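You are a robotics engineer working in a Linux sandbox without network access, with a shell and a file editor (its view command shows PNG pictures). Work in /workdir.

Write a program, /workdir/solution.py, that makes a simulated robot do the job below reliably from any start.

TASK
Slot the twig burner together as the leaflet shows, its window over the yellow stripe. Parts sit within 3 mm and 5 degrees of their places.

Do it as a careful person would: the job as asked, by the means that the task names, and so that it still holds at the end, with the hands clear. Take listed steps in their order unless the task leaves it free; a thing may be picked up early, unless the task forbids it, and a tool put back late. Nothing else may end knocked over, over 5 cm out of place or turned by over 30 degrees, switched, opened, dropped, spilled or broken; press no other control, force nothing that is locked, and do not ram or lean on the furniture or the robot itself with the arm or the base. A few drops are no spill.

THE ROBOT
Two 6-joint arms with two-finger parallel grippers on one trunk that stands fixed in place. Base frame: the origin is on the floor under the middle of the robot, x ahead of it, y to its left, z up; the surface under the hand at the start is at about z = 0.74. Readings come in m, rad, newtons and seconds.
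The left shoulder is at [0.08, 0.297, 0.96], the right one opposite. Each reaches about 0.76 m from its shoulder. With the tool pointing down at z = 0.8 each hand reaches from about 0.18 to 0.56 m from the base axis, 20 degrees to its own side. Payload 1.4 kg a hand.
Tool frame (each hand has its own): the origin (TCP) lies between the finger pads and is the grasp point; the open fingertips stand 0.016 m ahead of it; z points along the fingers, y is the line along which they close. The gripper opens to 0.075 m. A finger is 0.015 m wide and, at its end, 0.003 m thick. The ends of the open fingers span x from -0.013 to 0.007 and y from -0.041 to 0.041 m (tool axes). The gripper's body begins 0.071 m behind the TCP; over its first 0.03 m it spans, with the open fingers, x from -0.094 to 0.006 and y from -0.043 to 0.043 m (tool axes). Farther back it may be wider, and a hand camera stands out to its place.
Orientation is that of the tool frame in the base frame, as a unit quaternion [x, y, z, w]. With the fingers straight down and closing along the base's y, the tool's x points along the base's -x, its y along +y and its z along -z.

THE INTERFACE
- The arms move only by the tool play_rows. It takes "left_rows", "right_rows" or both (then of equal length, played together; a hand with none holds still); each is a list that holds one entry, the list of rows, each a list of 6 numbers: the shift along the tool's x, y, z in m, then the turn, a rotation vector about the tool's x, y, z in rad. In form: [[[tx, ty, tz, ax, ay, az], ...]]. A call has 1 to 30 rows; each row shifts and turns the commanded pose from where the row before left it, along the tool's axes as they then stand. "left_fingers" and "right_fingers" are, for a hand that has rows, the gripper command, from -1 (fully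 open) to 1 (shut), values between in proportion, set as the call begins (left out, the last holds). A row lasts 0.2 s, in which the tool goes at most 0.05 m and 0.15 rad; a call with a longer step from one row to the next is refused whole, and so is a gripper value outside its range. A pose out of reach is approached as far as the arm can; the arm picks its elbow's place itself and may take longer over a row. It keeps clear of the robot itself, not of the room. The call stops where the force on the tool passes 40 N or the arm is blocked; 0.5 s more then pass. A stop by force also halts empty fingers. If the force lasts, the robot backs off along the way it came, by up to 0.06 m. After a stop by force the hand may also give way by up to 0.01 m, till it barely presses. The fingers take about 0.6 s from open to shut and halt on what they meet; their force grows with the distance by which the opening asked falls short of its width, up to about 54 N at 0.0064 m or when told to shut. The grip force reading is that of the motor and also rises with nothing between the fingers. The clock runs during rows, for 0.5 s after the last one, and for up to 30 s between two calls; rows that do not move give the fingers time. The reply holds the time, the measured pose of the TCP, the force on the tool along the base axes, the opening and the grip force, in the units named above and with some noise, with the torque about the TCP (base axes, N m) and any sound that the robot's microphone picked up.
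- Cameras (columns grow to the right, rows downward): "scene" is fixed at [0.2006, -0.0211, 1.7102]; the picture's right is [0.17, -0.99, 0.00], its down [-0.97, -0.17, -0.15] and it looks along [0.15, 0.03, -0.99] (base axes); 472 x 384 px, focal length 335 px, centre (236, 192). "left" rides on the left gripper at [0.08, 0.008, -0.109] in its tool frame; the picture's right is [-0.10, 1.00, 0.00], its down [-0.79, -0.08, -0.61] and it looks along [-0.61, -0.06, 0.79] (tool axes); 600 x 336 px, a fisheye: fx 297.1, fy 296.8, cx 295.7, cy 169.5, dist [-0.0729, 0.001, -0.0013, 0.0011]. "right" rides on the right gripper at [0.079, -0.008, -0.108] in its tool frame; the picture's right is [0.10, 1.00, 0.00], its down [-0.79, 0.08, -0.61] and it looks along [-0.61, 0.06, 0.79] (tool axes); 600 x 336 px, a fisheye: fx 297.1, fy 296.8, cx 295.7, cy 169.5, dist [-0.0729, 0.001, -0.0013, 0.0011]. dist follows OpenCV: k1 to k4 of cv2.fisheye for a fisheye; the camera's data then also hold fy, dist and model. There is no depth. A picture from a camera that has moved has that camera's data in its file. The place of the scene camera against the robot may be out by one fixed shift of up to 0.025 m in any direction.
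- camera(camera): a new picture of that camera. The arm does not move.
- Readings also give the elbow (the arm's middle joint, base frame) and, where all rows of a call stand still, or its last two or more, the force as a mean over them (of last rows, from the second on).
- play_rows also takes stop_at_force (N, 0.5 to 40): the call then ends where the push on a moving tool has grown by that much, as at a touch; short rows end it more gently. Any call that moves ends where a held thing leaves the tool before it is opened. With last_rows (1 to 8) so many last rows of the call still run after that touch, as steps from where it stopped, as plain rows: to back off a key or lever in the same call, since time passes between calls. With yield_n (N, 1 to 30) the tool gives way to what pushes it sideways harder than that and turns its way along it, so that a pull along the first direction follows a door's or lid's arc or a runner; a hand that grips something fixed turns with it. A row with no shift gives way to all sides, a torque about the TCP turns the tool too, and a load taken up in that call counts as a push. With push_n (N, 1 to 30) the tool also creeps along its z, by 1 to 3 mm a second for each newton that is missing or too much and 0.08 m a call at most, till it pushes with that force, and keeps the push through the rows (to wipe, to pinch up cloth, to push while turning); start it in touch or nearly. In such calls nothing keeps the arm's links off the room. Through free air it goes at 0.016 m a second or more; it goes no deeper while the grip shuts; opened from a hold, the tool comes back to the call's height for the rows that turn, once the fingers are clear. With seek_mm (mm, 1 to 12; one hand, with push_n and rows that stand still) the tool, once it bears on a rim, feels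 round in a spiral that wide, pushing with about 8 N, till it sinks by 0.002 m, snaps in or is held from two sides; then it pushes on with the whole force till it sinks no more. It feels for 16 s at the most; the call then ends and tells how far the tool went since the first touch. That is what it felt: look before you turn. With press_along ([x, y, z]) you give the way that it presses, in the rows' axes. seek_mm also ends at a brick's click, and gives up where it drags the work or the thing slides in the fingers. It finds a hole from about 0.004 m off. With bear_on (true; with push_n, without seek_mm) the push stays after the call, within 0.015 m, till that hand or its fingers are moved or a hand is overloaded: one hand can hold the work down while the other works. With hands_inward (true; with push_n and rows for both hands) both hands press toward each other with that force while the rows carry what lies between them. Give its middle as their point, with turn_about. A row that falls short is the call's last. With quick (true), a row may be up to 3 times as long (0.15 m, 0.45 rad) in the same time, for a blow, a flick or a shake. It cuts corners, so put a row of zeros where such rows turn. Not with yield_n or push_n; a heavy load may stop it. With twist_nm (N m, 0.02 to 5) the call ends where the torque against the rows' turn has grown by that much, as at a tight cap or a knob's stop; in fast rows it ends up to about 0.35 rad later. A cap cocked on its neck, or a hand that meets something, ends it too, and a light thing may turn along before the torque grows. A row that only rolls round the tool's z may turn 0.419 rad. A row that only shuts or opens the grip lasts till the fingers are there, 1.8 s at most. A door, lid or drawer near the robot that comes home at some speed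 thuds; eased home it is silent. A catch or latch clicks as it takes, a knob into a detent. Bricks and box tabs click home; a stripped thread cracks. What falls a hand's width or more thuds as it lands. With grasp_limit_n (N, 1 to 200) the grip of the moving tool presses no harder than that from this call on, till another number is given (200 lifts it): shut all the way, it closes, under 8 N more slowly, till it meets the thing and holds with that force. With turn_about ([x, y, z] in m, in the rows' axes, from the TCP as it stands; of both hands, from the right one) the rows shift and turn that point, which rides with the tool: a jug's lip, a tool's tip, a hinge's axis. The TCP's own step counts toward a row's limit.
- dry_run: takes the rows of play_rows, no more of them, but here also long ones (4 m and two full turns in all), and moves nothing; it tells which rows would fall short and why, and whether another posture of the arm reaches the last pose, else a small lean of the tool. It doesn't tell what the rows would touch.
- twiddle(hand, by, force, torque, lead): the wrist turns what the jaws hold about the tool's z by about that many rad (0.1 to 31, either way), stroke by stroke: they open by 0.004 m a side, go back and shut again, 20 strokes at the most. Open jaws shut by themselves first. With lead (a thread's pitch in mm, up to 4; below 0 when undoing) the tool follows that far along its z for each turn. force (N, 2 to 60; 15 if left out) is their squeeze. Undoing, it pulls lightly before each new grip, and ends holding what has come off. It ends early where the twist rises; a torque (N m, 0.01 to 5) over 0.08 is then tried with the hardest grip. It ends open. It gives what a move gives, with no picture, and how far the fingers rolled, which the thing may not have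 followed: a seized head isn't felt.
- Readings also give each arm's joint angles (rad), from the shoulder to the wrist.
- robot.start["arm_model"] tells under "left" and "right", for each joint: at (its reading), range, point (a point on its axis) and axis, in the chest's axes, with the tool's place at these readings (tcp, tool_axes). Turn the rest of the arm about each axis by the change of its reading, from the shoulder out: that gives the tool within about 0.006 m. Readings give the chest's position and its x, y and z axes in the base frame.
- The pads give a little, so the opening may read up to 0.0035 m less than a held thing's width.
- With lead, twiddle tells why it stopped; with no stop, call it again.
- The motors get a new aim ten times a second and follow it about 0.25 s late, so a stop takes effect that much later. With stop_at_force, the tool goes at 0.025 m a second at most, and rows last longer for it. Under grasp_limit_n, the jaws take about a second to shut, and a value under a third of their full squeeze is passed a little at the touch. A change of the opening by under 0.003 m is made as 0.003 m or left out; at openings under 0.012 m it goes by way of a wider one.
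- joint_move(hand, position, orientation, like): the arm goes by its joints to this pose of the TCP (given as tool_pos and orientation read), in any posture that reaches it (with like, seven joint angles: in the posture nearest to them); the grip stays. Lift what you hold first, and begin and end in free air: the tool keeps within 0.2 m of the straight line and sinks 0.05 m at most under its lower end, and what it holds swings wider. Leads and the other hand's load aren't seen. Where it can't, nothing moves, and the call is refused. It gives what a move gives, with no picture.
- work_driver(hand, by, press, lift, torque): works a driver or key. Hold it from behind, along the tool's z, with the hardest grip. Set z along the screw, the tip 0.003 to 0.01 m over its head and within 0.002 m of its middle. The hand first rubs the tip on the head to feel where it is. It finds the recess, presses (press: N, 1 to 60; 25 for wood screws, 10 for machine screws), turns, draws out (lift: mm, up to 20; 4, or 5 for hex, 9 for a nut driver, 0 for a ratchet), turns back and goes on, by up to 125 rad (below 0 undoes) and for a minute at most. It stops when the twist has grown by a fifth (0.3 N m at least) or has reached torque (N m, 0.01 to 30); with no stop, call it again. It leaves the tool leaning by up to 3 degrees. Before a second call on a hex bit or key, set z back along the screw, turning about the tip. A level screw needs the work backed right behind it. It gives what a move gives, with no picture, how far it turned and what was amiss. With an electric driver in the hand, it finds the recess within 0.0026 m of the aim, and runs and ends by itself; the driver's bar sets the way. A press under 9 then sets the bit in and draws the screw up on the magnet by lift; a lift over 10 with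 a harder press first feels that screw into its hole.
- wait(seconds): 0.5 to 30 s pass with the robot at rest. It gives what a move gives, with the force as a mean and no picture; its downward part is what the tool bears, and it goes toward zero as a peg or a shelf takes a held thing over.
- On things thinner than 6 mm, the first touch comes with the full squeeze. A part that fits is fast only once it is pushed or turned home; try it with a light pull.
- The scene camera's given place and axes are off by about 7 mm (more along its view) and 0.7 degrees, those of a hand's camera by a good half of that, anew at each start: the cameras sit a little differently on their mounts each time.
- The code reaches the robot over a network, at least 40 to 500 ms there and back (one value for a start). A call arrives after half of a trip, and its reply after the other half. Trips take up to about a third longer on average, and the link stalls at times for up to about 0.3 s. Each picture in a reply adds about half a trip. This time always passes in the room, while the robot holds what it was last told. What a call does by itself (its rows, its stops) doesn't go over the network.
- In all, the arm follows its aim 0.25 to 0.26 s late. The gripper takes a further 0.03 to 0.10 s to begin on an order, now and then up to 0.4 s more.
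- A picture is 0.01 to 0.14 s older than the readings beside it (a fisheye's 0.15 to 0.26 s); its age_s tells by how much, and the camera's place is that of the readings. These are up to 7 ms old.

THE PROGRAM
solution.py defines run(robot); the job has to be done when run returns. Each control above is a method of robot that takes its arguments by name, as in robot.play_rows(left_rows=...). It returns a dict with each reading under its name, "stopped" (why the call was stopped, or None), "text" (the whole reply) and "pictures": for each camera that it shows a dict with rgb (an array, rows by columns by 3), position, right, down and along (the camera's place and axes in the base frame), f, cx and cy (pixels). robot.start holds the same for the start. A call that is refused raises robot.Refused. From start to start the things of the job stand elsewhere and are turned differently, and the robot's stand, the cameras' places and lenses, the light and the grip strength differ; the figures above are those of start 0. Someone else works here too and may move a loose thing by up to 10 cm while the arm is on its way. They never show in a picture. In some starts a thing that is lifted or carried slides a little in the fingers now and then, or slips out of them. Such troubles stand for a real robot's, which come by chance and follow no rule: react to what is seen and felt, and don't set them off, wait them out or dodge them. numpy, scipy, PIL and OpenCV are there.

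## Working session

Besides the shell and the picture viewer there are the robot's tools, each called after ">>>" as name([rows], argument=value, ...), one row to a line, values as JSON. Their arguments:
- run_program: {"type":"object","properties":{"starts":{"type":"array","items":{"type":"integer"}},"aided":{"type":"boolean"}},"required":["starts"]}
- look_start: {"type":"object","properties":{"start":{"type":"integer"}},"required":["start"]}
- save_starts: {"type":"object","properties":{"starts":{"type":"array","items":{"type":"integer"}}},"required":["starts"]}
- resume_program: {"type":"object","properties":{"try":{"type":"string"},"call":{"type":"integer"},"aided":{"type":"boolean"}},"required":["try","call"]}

Start 0 reads:
time_s: 0.0
left_tool_pos: [0.3675, 0.2507, 0.9547]
left_orientation: [0.0, 1.0, -0.003, 0.0]
left_contact_force: [-0.2, 1.0, 0.5]
left_moment: [0.0, 0.02, -0.02]
left_width: 0.0751
left_grasp_force: 0.0
left_joint angles: [0.138, 0.319, 0.0, 1.553, 1.267, 1.566, 0.138]
left_elbow: [0.162, 0.2861, 1.2111]
right_tool_pos: [0.2714, -0.0156, 0.982]
right_orientation: [-0.003, 1.0, 0.003, -0.003]
right_contact_force: [-0.5, 0.3, 0.0]
right_moment: [-0.02, 0.03, 0.05]
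right_width: 0.0751
right_grasp_force: 0.1
right_joint angles: [0.836, 0.435, 0.0, 1.286, 1.421, 1.562, 0.831]
right_elbow: [0.1479, -0.2032, 1.1999]
chest position: [0.0002, 0.0001, 0.9601]
chest axes: [[1.0, 0.0004, 0.0], [-0.0004, 1.0, 0.0], [0.0, 0.0, 1.0]]
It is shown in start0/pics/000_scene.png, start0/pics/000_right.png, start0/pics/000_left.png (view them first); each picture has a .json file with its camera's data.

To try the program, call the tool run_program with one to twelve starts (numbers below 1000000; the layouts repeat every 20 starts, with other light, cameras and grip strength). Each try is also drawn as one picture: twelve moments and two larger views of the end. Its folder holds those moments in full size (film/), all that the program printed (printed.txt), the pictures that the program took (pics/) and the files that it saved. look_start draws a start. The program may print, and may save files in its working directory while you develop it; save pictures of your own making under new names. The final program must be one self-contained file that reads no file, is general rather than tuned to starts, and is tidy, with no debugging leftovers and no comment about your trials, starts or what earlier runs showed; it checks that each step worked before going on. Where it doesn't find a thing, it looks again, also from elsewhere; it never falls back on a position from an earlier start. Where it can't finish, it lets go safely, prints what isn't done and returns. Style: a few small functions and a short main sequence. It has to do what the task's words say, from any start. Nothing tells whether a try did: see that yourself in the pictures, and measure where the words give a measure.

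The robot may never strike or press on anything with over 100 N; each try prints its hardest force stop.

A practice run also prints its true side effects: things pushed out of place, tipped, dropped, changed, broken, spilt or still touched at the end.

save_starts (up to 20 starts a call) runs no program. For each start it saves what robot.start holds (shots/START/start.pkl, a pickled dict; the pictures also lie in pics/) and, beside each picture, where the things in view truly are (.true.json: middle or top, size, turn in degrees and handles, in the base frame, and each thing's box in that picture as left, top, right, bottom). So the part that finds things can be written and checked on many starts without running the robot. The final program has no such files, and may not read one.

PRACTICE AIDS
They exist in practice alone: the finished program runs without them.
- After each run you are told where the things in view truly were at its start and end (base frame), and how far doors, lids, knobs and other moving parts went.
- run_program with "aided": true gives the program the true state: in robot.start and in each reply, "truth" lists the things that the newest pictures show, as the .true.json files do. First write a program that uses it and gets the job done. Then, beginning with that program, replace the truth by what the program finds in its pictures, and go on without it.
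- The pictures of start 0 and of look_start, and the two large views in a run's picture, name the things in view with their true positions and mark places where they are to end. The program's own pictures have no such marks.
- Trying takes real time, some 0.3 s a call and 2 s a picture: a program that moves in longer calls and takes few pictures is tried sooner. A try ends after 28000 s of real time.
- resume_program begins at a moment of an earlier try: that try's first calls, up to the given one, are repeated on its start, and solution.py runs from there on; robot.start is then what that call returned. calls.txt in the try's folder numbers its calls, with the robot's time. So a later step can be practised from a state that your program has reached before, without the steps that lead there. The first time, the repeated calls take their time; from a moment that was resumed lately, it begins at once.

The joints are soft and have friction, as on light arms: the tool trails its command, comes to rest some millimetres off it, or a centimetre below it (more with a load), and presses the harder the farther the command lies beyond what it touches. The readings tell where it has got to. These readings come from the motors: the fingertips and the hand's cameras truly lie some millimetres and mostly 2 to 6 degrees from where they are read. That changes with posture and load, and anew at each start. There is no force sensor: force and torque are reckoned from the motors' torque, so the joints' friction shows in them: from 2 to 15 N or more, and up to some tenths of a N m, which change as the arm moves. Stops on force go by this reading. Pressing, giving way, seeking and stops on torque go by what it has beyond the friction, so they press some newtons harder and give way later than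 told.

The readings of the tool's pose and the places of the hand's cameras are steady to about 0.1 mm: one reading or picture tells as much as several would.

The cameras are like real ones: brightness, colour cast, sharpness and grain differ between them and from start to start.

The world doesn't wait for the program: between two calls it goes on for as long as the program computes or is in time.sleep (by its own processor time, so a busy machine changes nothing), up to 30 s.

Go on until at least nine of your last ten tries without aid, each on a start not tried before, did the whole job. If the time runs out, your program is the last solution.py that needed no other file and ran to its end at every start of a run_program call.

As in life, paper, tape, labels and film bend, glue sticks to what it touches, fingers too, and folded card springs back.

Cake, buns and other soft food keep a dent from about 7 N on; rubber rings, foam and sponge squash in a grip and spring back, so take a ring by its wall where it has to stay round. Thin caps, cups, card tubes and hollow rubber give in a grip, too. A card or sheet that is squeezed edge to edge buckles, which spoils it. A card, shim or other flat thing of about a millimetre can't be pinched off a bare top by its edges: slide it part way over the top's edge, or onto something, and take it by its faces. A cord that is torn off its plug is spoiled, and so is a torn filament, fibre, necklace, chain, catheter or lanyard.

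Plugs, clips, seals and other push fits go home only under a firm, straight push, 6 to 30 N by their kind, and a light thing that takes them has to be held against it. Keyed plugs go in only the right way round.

```bash
cd /workdir; ls -laR . | head -50; for f in start0/pics/*.json; do echo $f; cat $f; echo; done; nproc; free -g; python3 -c "import cv2, scipy, numpy; print(cv2.__version__, scipy.__version__, numpy.__version__)"
```

```text
.:
total 16
drwxr-xr-x  4 agent agent 4096 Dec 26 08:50 .
drwxr-xr-x 22 root  root  4096 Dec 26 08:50 ..
drwxr-xr-x  2 agent agent 4096 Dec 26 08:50 pics
drwxr-xr-x  3 agent agent 4096 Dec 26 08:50 start0

./pics:
total 8
drwxr-xr-x 2 agent agent 4096 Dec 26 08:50 .
drwxr-xr-x 4 agent agent 4096 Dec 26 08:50 ..

./start0:
total 12
drwxr-xr-x 3 agent agent 4096 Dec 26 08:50 .
drwxr-xr-x 4 agent agent 4096 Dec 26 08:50 ..
drwxr-xr-x 2 agent agent 4096 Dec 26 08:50 pics

./start0/pics:
total 940
drwxr-xr-x 2 agent agent   4096 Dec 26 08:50 .
drwxr-xr-x 3 agent agent   4096 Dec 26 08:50 ..
-rw-r--r-- 1 agent agent    275 Jan  1  1970 000_left.json
-rw-r--r-- 1 agent agent 304586 Jan  1  1970 000_left.png
-rw-r--r-- 1 agent agent    273 Jan  1  1970 000_right.json
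-rw-r--r-- 1 agent agent 326753 Jan  1  1970 000_right.png
-rw-r--r-- 1 agent agent    199 Jan  1  1970 000_scene.json
-rw-r--r-- 1 agent agent 305824 Jan  1  1970 000_scene.png
start0/pics/000_left.json
{"position": [0.2876, 0.2587, 1.0645], "right": [0.0949, 0.9955, -0.0036], "down": [0.7865, -0.0728, 0.6132], "along": [0.6103, -0.061, -0.7898], "f": 297.1, "cx": 295.7, "cy": 169.5, "fy": 296.8, "dist": [-0.0729, 0.001, -0.0013, 0.0011], "model": "fisheye", "age_s": 0.233}
start0/pics/000_right.json
{"position": [0.1926, -0.0249, 1.091], "right": [-0.105, 0.9944, 0.0074], "down": [0.7899, 0.0789, 0.6081], "along": [0.6041, 0.0697, -0.7938], "f": 297.1, "cx": 295.7, "cy": 169.5, "fy": 296.8, "dist": [-0.0729, 0.001, -0.0013, 0.0011], "model": "fisheye", "age_s": 0.175}
start0/pics/000_scene.json
{"position": [0.2006, -0.0211, 1.7102], "right": [0.1692, -0.9856, 0.0], "down": [-0.9741, -0.1672, -0.1523], "along": [0.1501, 0.0258, -0.9883], "f": 335.1, "cx": 236.0, "cy": 192.0, "age_s": 0.022}
2
               total        used        free      shared  buff/cache   available
Mem:               3           0           3           0           0           3
Swap:              0           0           0
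4.12.0 1.16.1 2.3.5
```

View /workdir/start0/pics/000_scene.png

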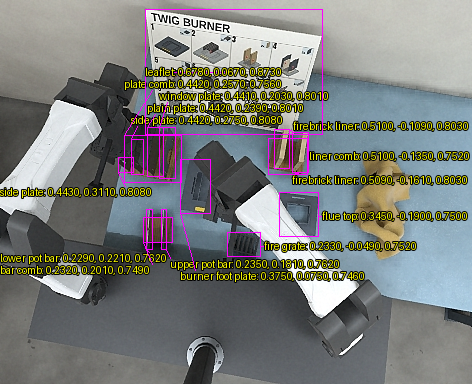

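View /workdir/start0/pics/000_right.png

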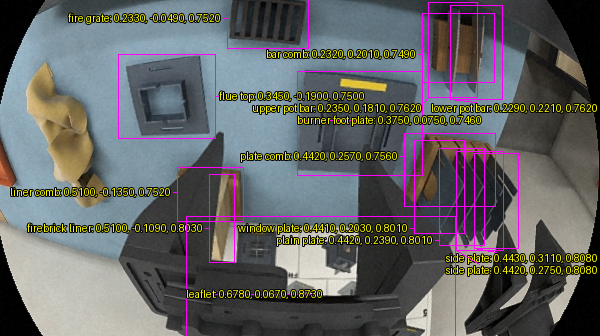

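View /workdir/start0/pics/000_left.png

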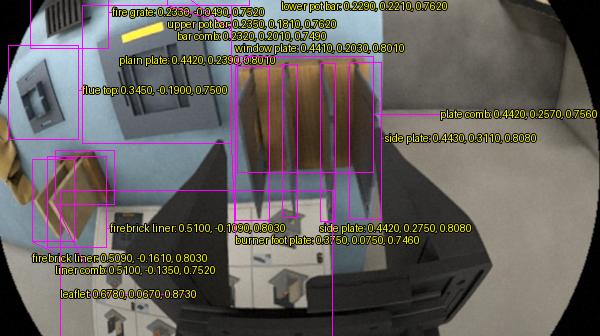

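>>> save_starts(starts=[0,1,2,3,4,5,6,7,8,9,10,11,12,13,14,15,16,17,18,19])

```text
shots/0: start.pkl, pics/000_scene.true.json, pics/000_right.true.json, pics/000_left.true.json
shots/1: start.pkl, pics/000_scene.true.json, pics/000_right.true.json, pics/000_left.true.json
shots/2: start.pkl, pics/000_scene.true.json, pics/000_right.true.json, pics/000_left.true.json
shots/3: start.pkl, pics/000_scene.true.json, pics/000_right.true.json, pics/000_left.true.json
shots/4: start.pkl, pics/000_scene.true.json, pics/000_right.true.json, pics/000_left.true.json
shots/5: start.pkl, pics/000_scene.true.json, pics/000_right.true.json, pics/000_left.true.json
shots/6: start.pkl, pics/000_scene.true.json, pics/000_right.true.json, pics/000_left.true.json
shots/7: start.pkl, pics/000_scene.true.json, pics/000_right.true.json, pics/000_left.true.json
shots/8: start.pkl, pics/000_scene.true.json, pics/000_right.true.json, pics/000_left.true.json
shots/9: start.pkl, pics/000_scene.true.json, pics/000_right.true.json, pics/000_left.true.json
shots/10: start.pkl, pics/000_scene.true.json, pics/000_right.true.json, pics/000_left.true.json
shots/11: start.pkl, pics/000_scene.true.json, pics/000_right.true.json, pics/000_left.true.json
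shots/12: start.pkl, pics/000_scene.true.json, pics/000_right.true.json, pics/000_left.true.json
shots/13: start.pkl, pics/000_scene.true.json, pics/000_right.true.json, pics/000_left.true.json
shots/14: start.pkl, pics/000_scene.true.json, pics/000_right.true.json, pics/000_left.true.json
shots/15: start.pkl, pics/000_scene.true.json, pics/000_right.true.json, pics/000_left.true.json
shots/16: start.pkl, pics/000_scene.true.json, pics/000_right.true.json, pics/000_left.true.json
shots/17: start.pkl, pics/000_scene.true.json, pics/000_right.true.json, pics/000_left.true.json
shots/18: start.pkl, pics/000_scene.true.json, pics/000_right.true.json, pics/000_left.true.json
shots/19: start.pkl, pics/000_scene.true.json, pics/000_right.true.json, pics/000_left.true.json
```

```bash
cd /workdir; ls -R shots/0; cat shots/0/pics/000_scene.true.json; echo; python3 -c "
import pickle
d=pickle.load(open('shots/0/start.pkl','rb'))
for k,v in d.items():
    if k=='pictures':
        for c,p in v.items(): print(c,{a:(b if a!='rgb' else b.shape) for a,b in p.items()})
    else: print(k,':',v)
"
```

```text
shots/0:
pics
start.pkl

shots/0/pics:
000_left.json
000_left.png
000_left.true.json
000_right.json
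000_right.png
000_right.true.json
000_scene.json
000_scene.png
000_scene.true.json
{"time_s": 0.0, "things": [{"name": "side plate", "centre": [0.443, 0.311, 0.808], "size": [0.124, 0.003, 0.124], "yaw": -1.0, "tilt": 0, "foot_top_z": [0.746, 0.87], "box": [118, 157, 133, 172]}, {"name": "side plate", "centre": [0.442, 0.275, 0.808], "size": [0.124, 0.003, 0.124], "yaw": -1.0, "tilt": 0, "foot_top_z": [0.746, 0.87], "box": [131, 139, 143, 174]}, {"name": "plain plate", "centre": [0.442, 0.239, 0.801], "size": [0.124, 0.003, 0.11], "yaw": -1.0, "tilt": 0, "foot_top_z": [0.746, 0.856], "box": [147, 127, 163, 176]}, {"name": "window plate", "centre": [0.441, 0.203, 0.801], "size": [0.124, 0.003, 0.11], "yaw": -1.0, "tilt": 0, "foot_top_z": [0.746, 0.856], "box": [159, 127, 175, 178]}, {"name": "fire grate", "centre": [0.233, -0.049, 0.752], "size": [0.052, 0.082, 0.024], "yaw": -4.0, "tilt": 0, "foot_top_z": [0.74, 0.764], "box": [227, 232, 260, 256]}, {"name": "firebrick liner", "centre": [0.51, -0.109, 0.803], "size": [0.013, 0.082, 0.114], "yaw": -91.0, "tilt": 0, "foot_top_z": [0.746, 0.86], "box": [274, 129, 289, 168]}, {"name": "firebrick liner", "centre": [0.509, -0.161, 0.803], "size": [0.013, 0.082, 0.114], "yaw": -91.0, "tilt": 0, "foot_top_z": [0.746, 0.86], "box": [292, 132, 308, 172]}, {"name": "flue top", "centre": [0.345, -0.19, 0.75], "size": [0.116, 0.116, 0.02], "yaw": 3.0, "tilt": 0, "foot_top_z": [0.74, 0.76], "box": [279, 192, 318, 236]}, {"name": "lower pot bar", "centre": [0.229, 0.221, 0.762], "size": [0.112, 0.003, 0.033], "yaw": 8.0, "tilt": 0, "foot_top_z": [0.746, 0.779], "box": [146, 209, 152, 249]}, {"name": "upper pot bar", "centre": [0.235, 0.181, 0.762], "size": [0.112, 0.003, 0.033], "yaw": 8.0, "tilt": 0, "foot_top_z": [0.746, 0.779], "box":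 [161, 209, 166, 249]}, {"name": "plate comb", "centre": [0.442, 0.257, 0.756], "size": [0.135, 0.13, 0.032], "yaw": -91.0, "tilt": 0, "foot_top_z": [0.74, 0.772], "box": [124, 135, 181, 182]}, {"name": "bar comb", "centre": [0.232, 0.201, 0.749], "size": [0.075, 0.07, 0.018], "yaw": -82.0, "tilt": 0, "foot_top_z": [0.74, 0.758], "box": [143, 217, 172, 242]}, {"name": "burner foot plate", "centre": [0.375, 0.075, 0.746], "size": [0.15, 0.15, 0.012], "yaw": -90.0, "tilt": 0, "foot_top_z": [0.74, 0.752], "box": [180, 159, 210, 213]}, {"name": "liner comb", "centre": [0.51, -0.135, 0.752], "size": [0.1, 0.09, 0.024], "yaw": -91.0, "tilt": 0, "foot_top_z": [0.74, 0.764], "box": [268, 138, 307, 174]}, {"name": "leaflet", "centre": [0.678, 0.067, 0.873], "size": [0.42, 0.193, 0.265], "yaw": -90.0, "tilt": 0, "foot_top_z": [0.74, 1.005], "box": [145, 9, 322, 134]}]}
stopped : None
text : time_s: 0.0
left_tool_pos: [0.3675, 0.2507, 0.9547]
left_orientation: [0.0, 1.0, -0.003, 0.0]
left_contact_force: [-0.2, 1.0, 0.5]
left_moment: [0.0, 0.02, -0.02]
left_width: 0.0751
left_grasp_force: 0.0
left_joint angles: [0.138, 0.319, 0.0, 1.553, 1.267, 1.566, 0.138]
left_elbow: [0.162, 0.2861, 1.2111]
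right_tool_pos: [0.2714, -0.0156, 0.982]
right_orientation: [-0.003, 1.0, 0.003, -0.003]
right_contact_force: [-0.5, 0.3, 0.0]
right_moment: [-0.02, 0.03, 0.05]
right_width: 0.0751
right_grasp_force: 0.1
right_joint angles: [0.836, 0.435, 0.0, 1.286, 1.421, 1.562, 0.831]
right_elbow: [0.1479, -0.2032, 1.1999]
chest position: [0.0002, 0.0001, 0.9601]
chest axes: [[1.0, 0.0004, 0.0], [-0.0004, 1.0, 0.0], [0.0, 0.0, 1.0]]
time_s : 0.0
left_tool_pos : [0.3675, 0.2507, 0.9547]
left_orientation : [0.0, 1.0, -0.003, 0.0]
left_contact_force : [-0.2, 1.0, 0.5]
left_moment : [0.0, 0.02, -0.02]
left_width : 0.0751
left_grasp_force : 0.0
left_joint angles : [0.138, 0.319, 0.0, 1.553, 1.267, 1.566, 0.138]
left_elbow : [0.162, 0.2861, 1.2111]
right_tool_pos : [0.2714, -0.0156, 0.982]
right_orientation : [-0.003, 1.0, 0.003, -0.003]
right_contact_force : [-0.5, 0.3, 0.0]
right_moment : [-0.02, 0.03, 0.05]
right_width : 0.0751
right_grasp_force : 0.1
right_joint angles : [0.836, 0.435, 0.0, 1.286, 1.421, 1.562, 0.831]
right_elbow : [0.1479, -0.2032, 1.1999]
chest position : [0.0002, 0.0001, 0.9601]
chest axes : [[1.0, 0.0004, 0.0], [-0.0004, 1.0, 0.0], [0.0, 0.0, 1.0]]
scene {'position': array([ 0.2006, -0.0211,  1.7102]), 'right': array([ 0.1692, -0.9856,  0.    ]), 'down': array([-0.9741, -0.1672, -0.1523]), 'along': array([ 0.1501,  0.0258, -0.9883]), 'f': 335.1, 'cx': 236.0, 'cy': 192.0, 'age_s': 0.022, 'rgb': (384, 472, 3)}
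right {'position': array([ 0.1926, -0.0249,  1.091 ]), 'right': array([-0.105 ,  0.9944,  0.0074]), 'down': array([0.7899, 0.0789, 0.6081]), 'along': array([ 0.6041,  0.0697, -0.7938]), 'f': 297.1, 'cx': 295.7, 'cy': 169.5, 'fy': 296.8, 'dist': array([-0.0729,  0.001 , -0.0013,  0.0011]), 'model': 'fisheye', 'age_s': 0.175, 'rgb': (336, 600, 3)}
left {'position': array([0.2876, 0.2587, 1.0645]), 'right': array([ 0.0949,  0.9955, -0.0036]), 'down': array([ 0.7865, -0.0728,  0.6132]), 'along': array([ 0.6103, -0.061 , -0.7898]), 'f': 297.1, 'cx': 295.7, 'cy': 169.5, 'fy': 296.8, 'dist': array([-0.0729,  0.001 , -0.0013,  0.0011]), 'model': 'fisheye', 'age_s': 0.233, 'rgb': (336, 600, 3)}
arm_model : {'left': {'at': [0.13736, 0.31922, 0.0, 1.55369, 1.26728, 1.56591, 0.13753], 'range': [[-2.58309, 3.01942], [-1.53589, 2.05949], [0.0, 0.0], [0.03491, 3.05433], [-1.53589, 1.53589], [0.03491, 3.10669], [-2.05949, 2.05949]], 'point': [[0.06, 0.3, -0.0409], [0.0798, 0.2972, 0.0], [0.0798, 0.2972, 0.0], [0.1619, 0.2859, 0.2507], [0.4113, 0.2514, 0.2351], [0.4505, 0.246, 0.1611], [0.4114, 0.2512, 0.1258]], 'axis': [[0.0, 0.0, -1.0], [0.137, 0.9906, 0.0], [0.0, 0.0, 0.0], [0.137, 0.9906, 0.0], [0.137, 0.9906, 0.0], [0.9906, -0.137, 0.0014], [-0.0007, 0.0051, 1.0]], 'slides': [False, False, False, False, False, False, False], 'tcp': [0.3675, 0.2506, -0.0053], 'tool_axes': [[-1.0, -0.0001, -0.0007], [-0.0001, 1.0, -0.0051], [0.0007, -0.0051, -1.0]]}, 'right': {'at': [0.83549, 0.43406, 0.0, 1.28683, 1.4207, 1.56277, 0.8306], 'range': [[-2.58309, 3.01942], [-1.53589, 2.05949], [0.0, 0.0], [0.03491, 3.05433], [-1.53589, 1.53589], [0.03491, 3.10669], [-2.05949, 2.05949]], 'point': [[0.06, -0.3, -0.0409], [0.0734, -0.2852, 0.0], [0.0734, -0.2852, 0.0], [0.1479, -0.2028, 0.2395], [0.3164, -0.0165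, 0.2622], [0.3429, 0.0128, 0.1882], [0.3162, -0.0163, 0.1529]], 'axis': [[0.0, 0.0, 1.0], [-0.7416, 0.6709, 0.0], [0.0, 0.0, 0.0], [-0.7416, 0.6709, 0.0], [-0.7416, 0.6709, 0.0], [-0.6709, -0.7416, 0.0001], [-0.0061, 0.0054, -1.0]], 'slides': [False, False, False, False, False, False, False], 'tcp': [0.2714, -0.0159, 0.0222], 'tool_axes': [[-1.0, -0.0048, 0.0061], [-0.0047, 1.0, 0.0054], [-0.0061, 0.0054, -1.0]]}}
```

```bash
cd /workdir; mkdir -p view; python3 -c "
import cv2,numpy as np
ims=[cv2.imread(f'shots/{i}/pics/000_scene.png') for i in range(20)]
print([i.shape for i in ims])
for k in range(2):
    rows=[np.hstack(ims[k*10+r*4:k*10+r*4+4]) if r<2 else np.hstack(ims[k*10+8:k*10+10]+[np.zeros_like(ims[0])]*2) for r in range(3)]
    cv2.imwrite(f'view/all{k}.png',np.vstack(rows))
"
```

```text
[(384, 472, 3), (384, 472, 3), (384, 472, 3), (384, 472, 3), (384, 472, 3), (384, 472, 3), (384, 472, 3), (384, 472, 3), (384, 472, 3), (384, 472, 3), (384, 472, 3), (384, 472, 3), (384, 472, 3), (384, 472, 3), (384, 472, 3), (384, 472, 3), (384, 472, 3), (384, 472, 3), (384, 472, 3), (384, 472, 3)]
```

View /workdir/view/all0.png

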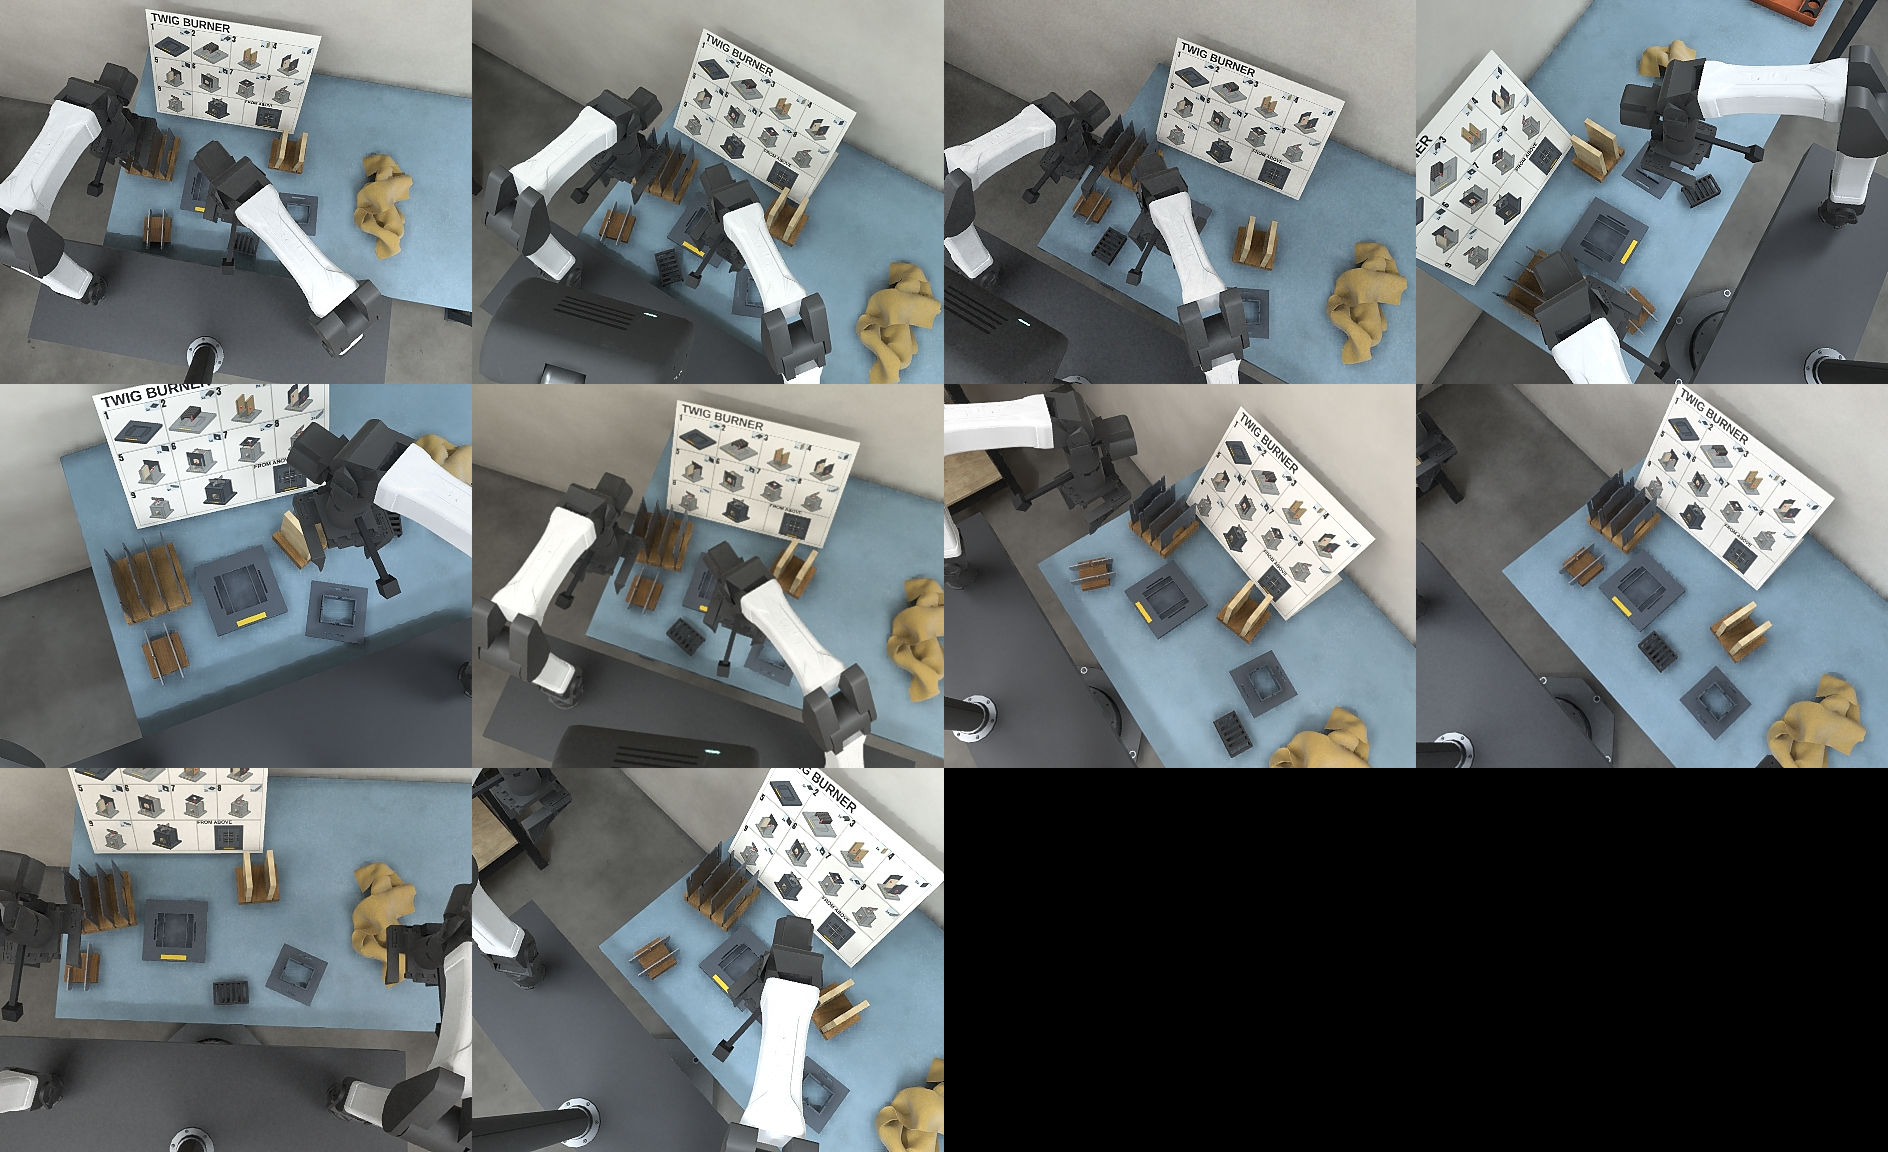

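View /workdir/view/all1.png

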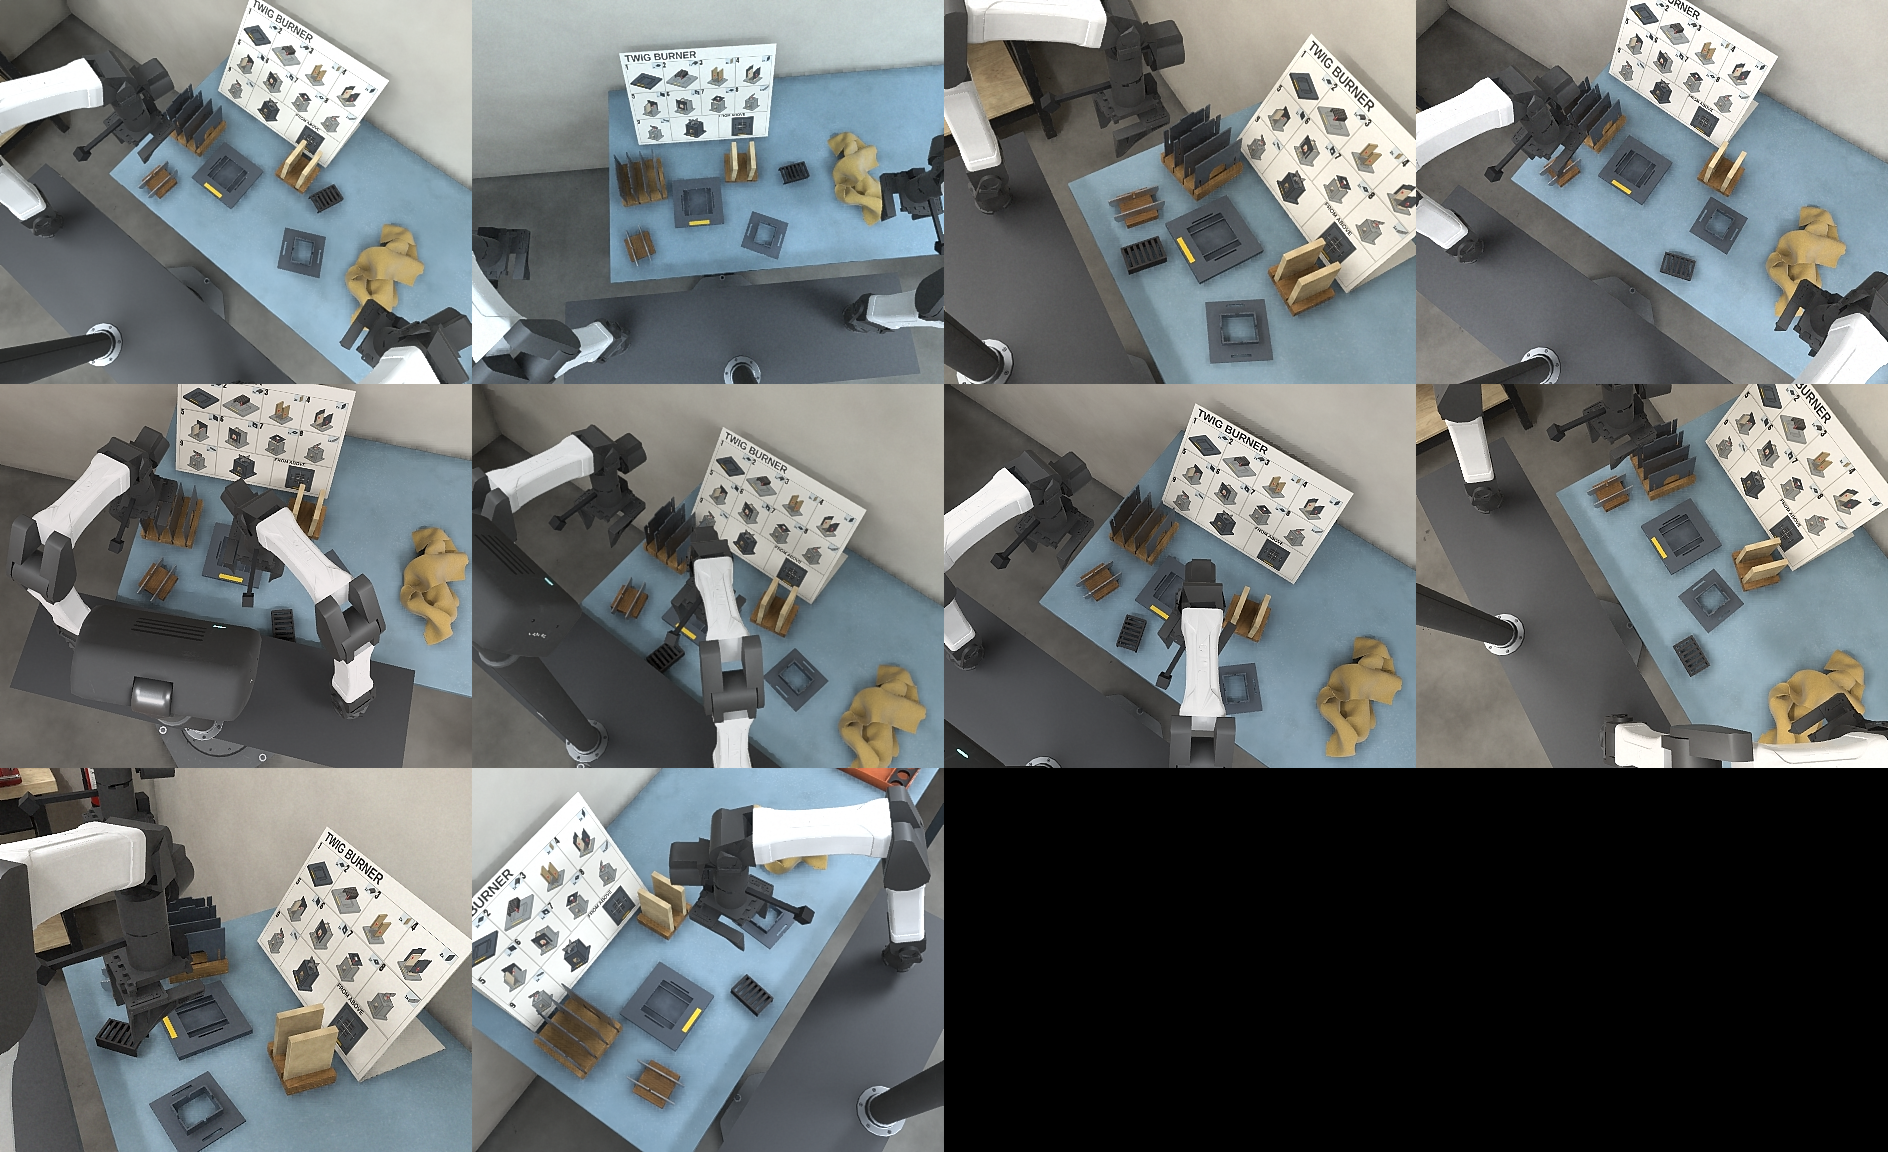

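```bash
cd /workdir; python3 -c "
import json,pickle,numpy as np
from collections import defaultdict
T=defaultdict(list)
for i in range(20):
    seen={}
    for c in ['scene','left','right']:
        for t in json.load(open(f'shots/{i}/pics/000_{c}.true.json'))['things']:
            seen[(t['name'],tuple(t['centre']))]=t
    for (n,c),t in seen.items(): T[n].append((i,c,t['yaw'],t['size'],t['foot_top_z']))
for n,v in T.items():
    print(n)
    for r in v: print('  ',r)
for i in range(20):
    d=pickle.load(open(f'shots/{i}/start.pkl','rb'))
    print(i,d['left_tool_pos'],d['left_orientation'],d['right_tool_pos'],d['right_orientation'],d['chest position'],d['pictures']['scene']['position'],d['pictures']['scene']['f'],d['pictures']['scene']['rgb'].shape)
    for c in ['left','right']:
        p=d['pictures'][c]; print('     ',p['f'],p['fy'],p['cx'],p['cy'],p['dist'])
"
```

```text
Traceback (most recent call last):
  File "<string>", line 10, in <module>
    for (n,c),t in seen.items(): T[n].append((i,c,t['yaw'],t['size'],t['foot_top_z']))
                                                  ~^^^^^^^
KeyError: 'yaw'
```

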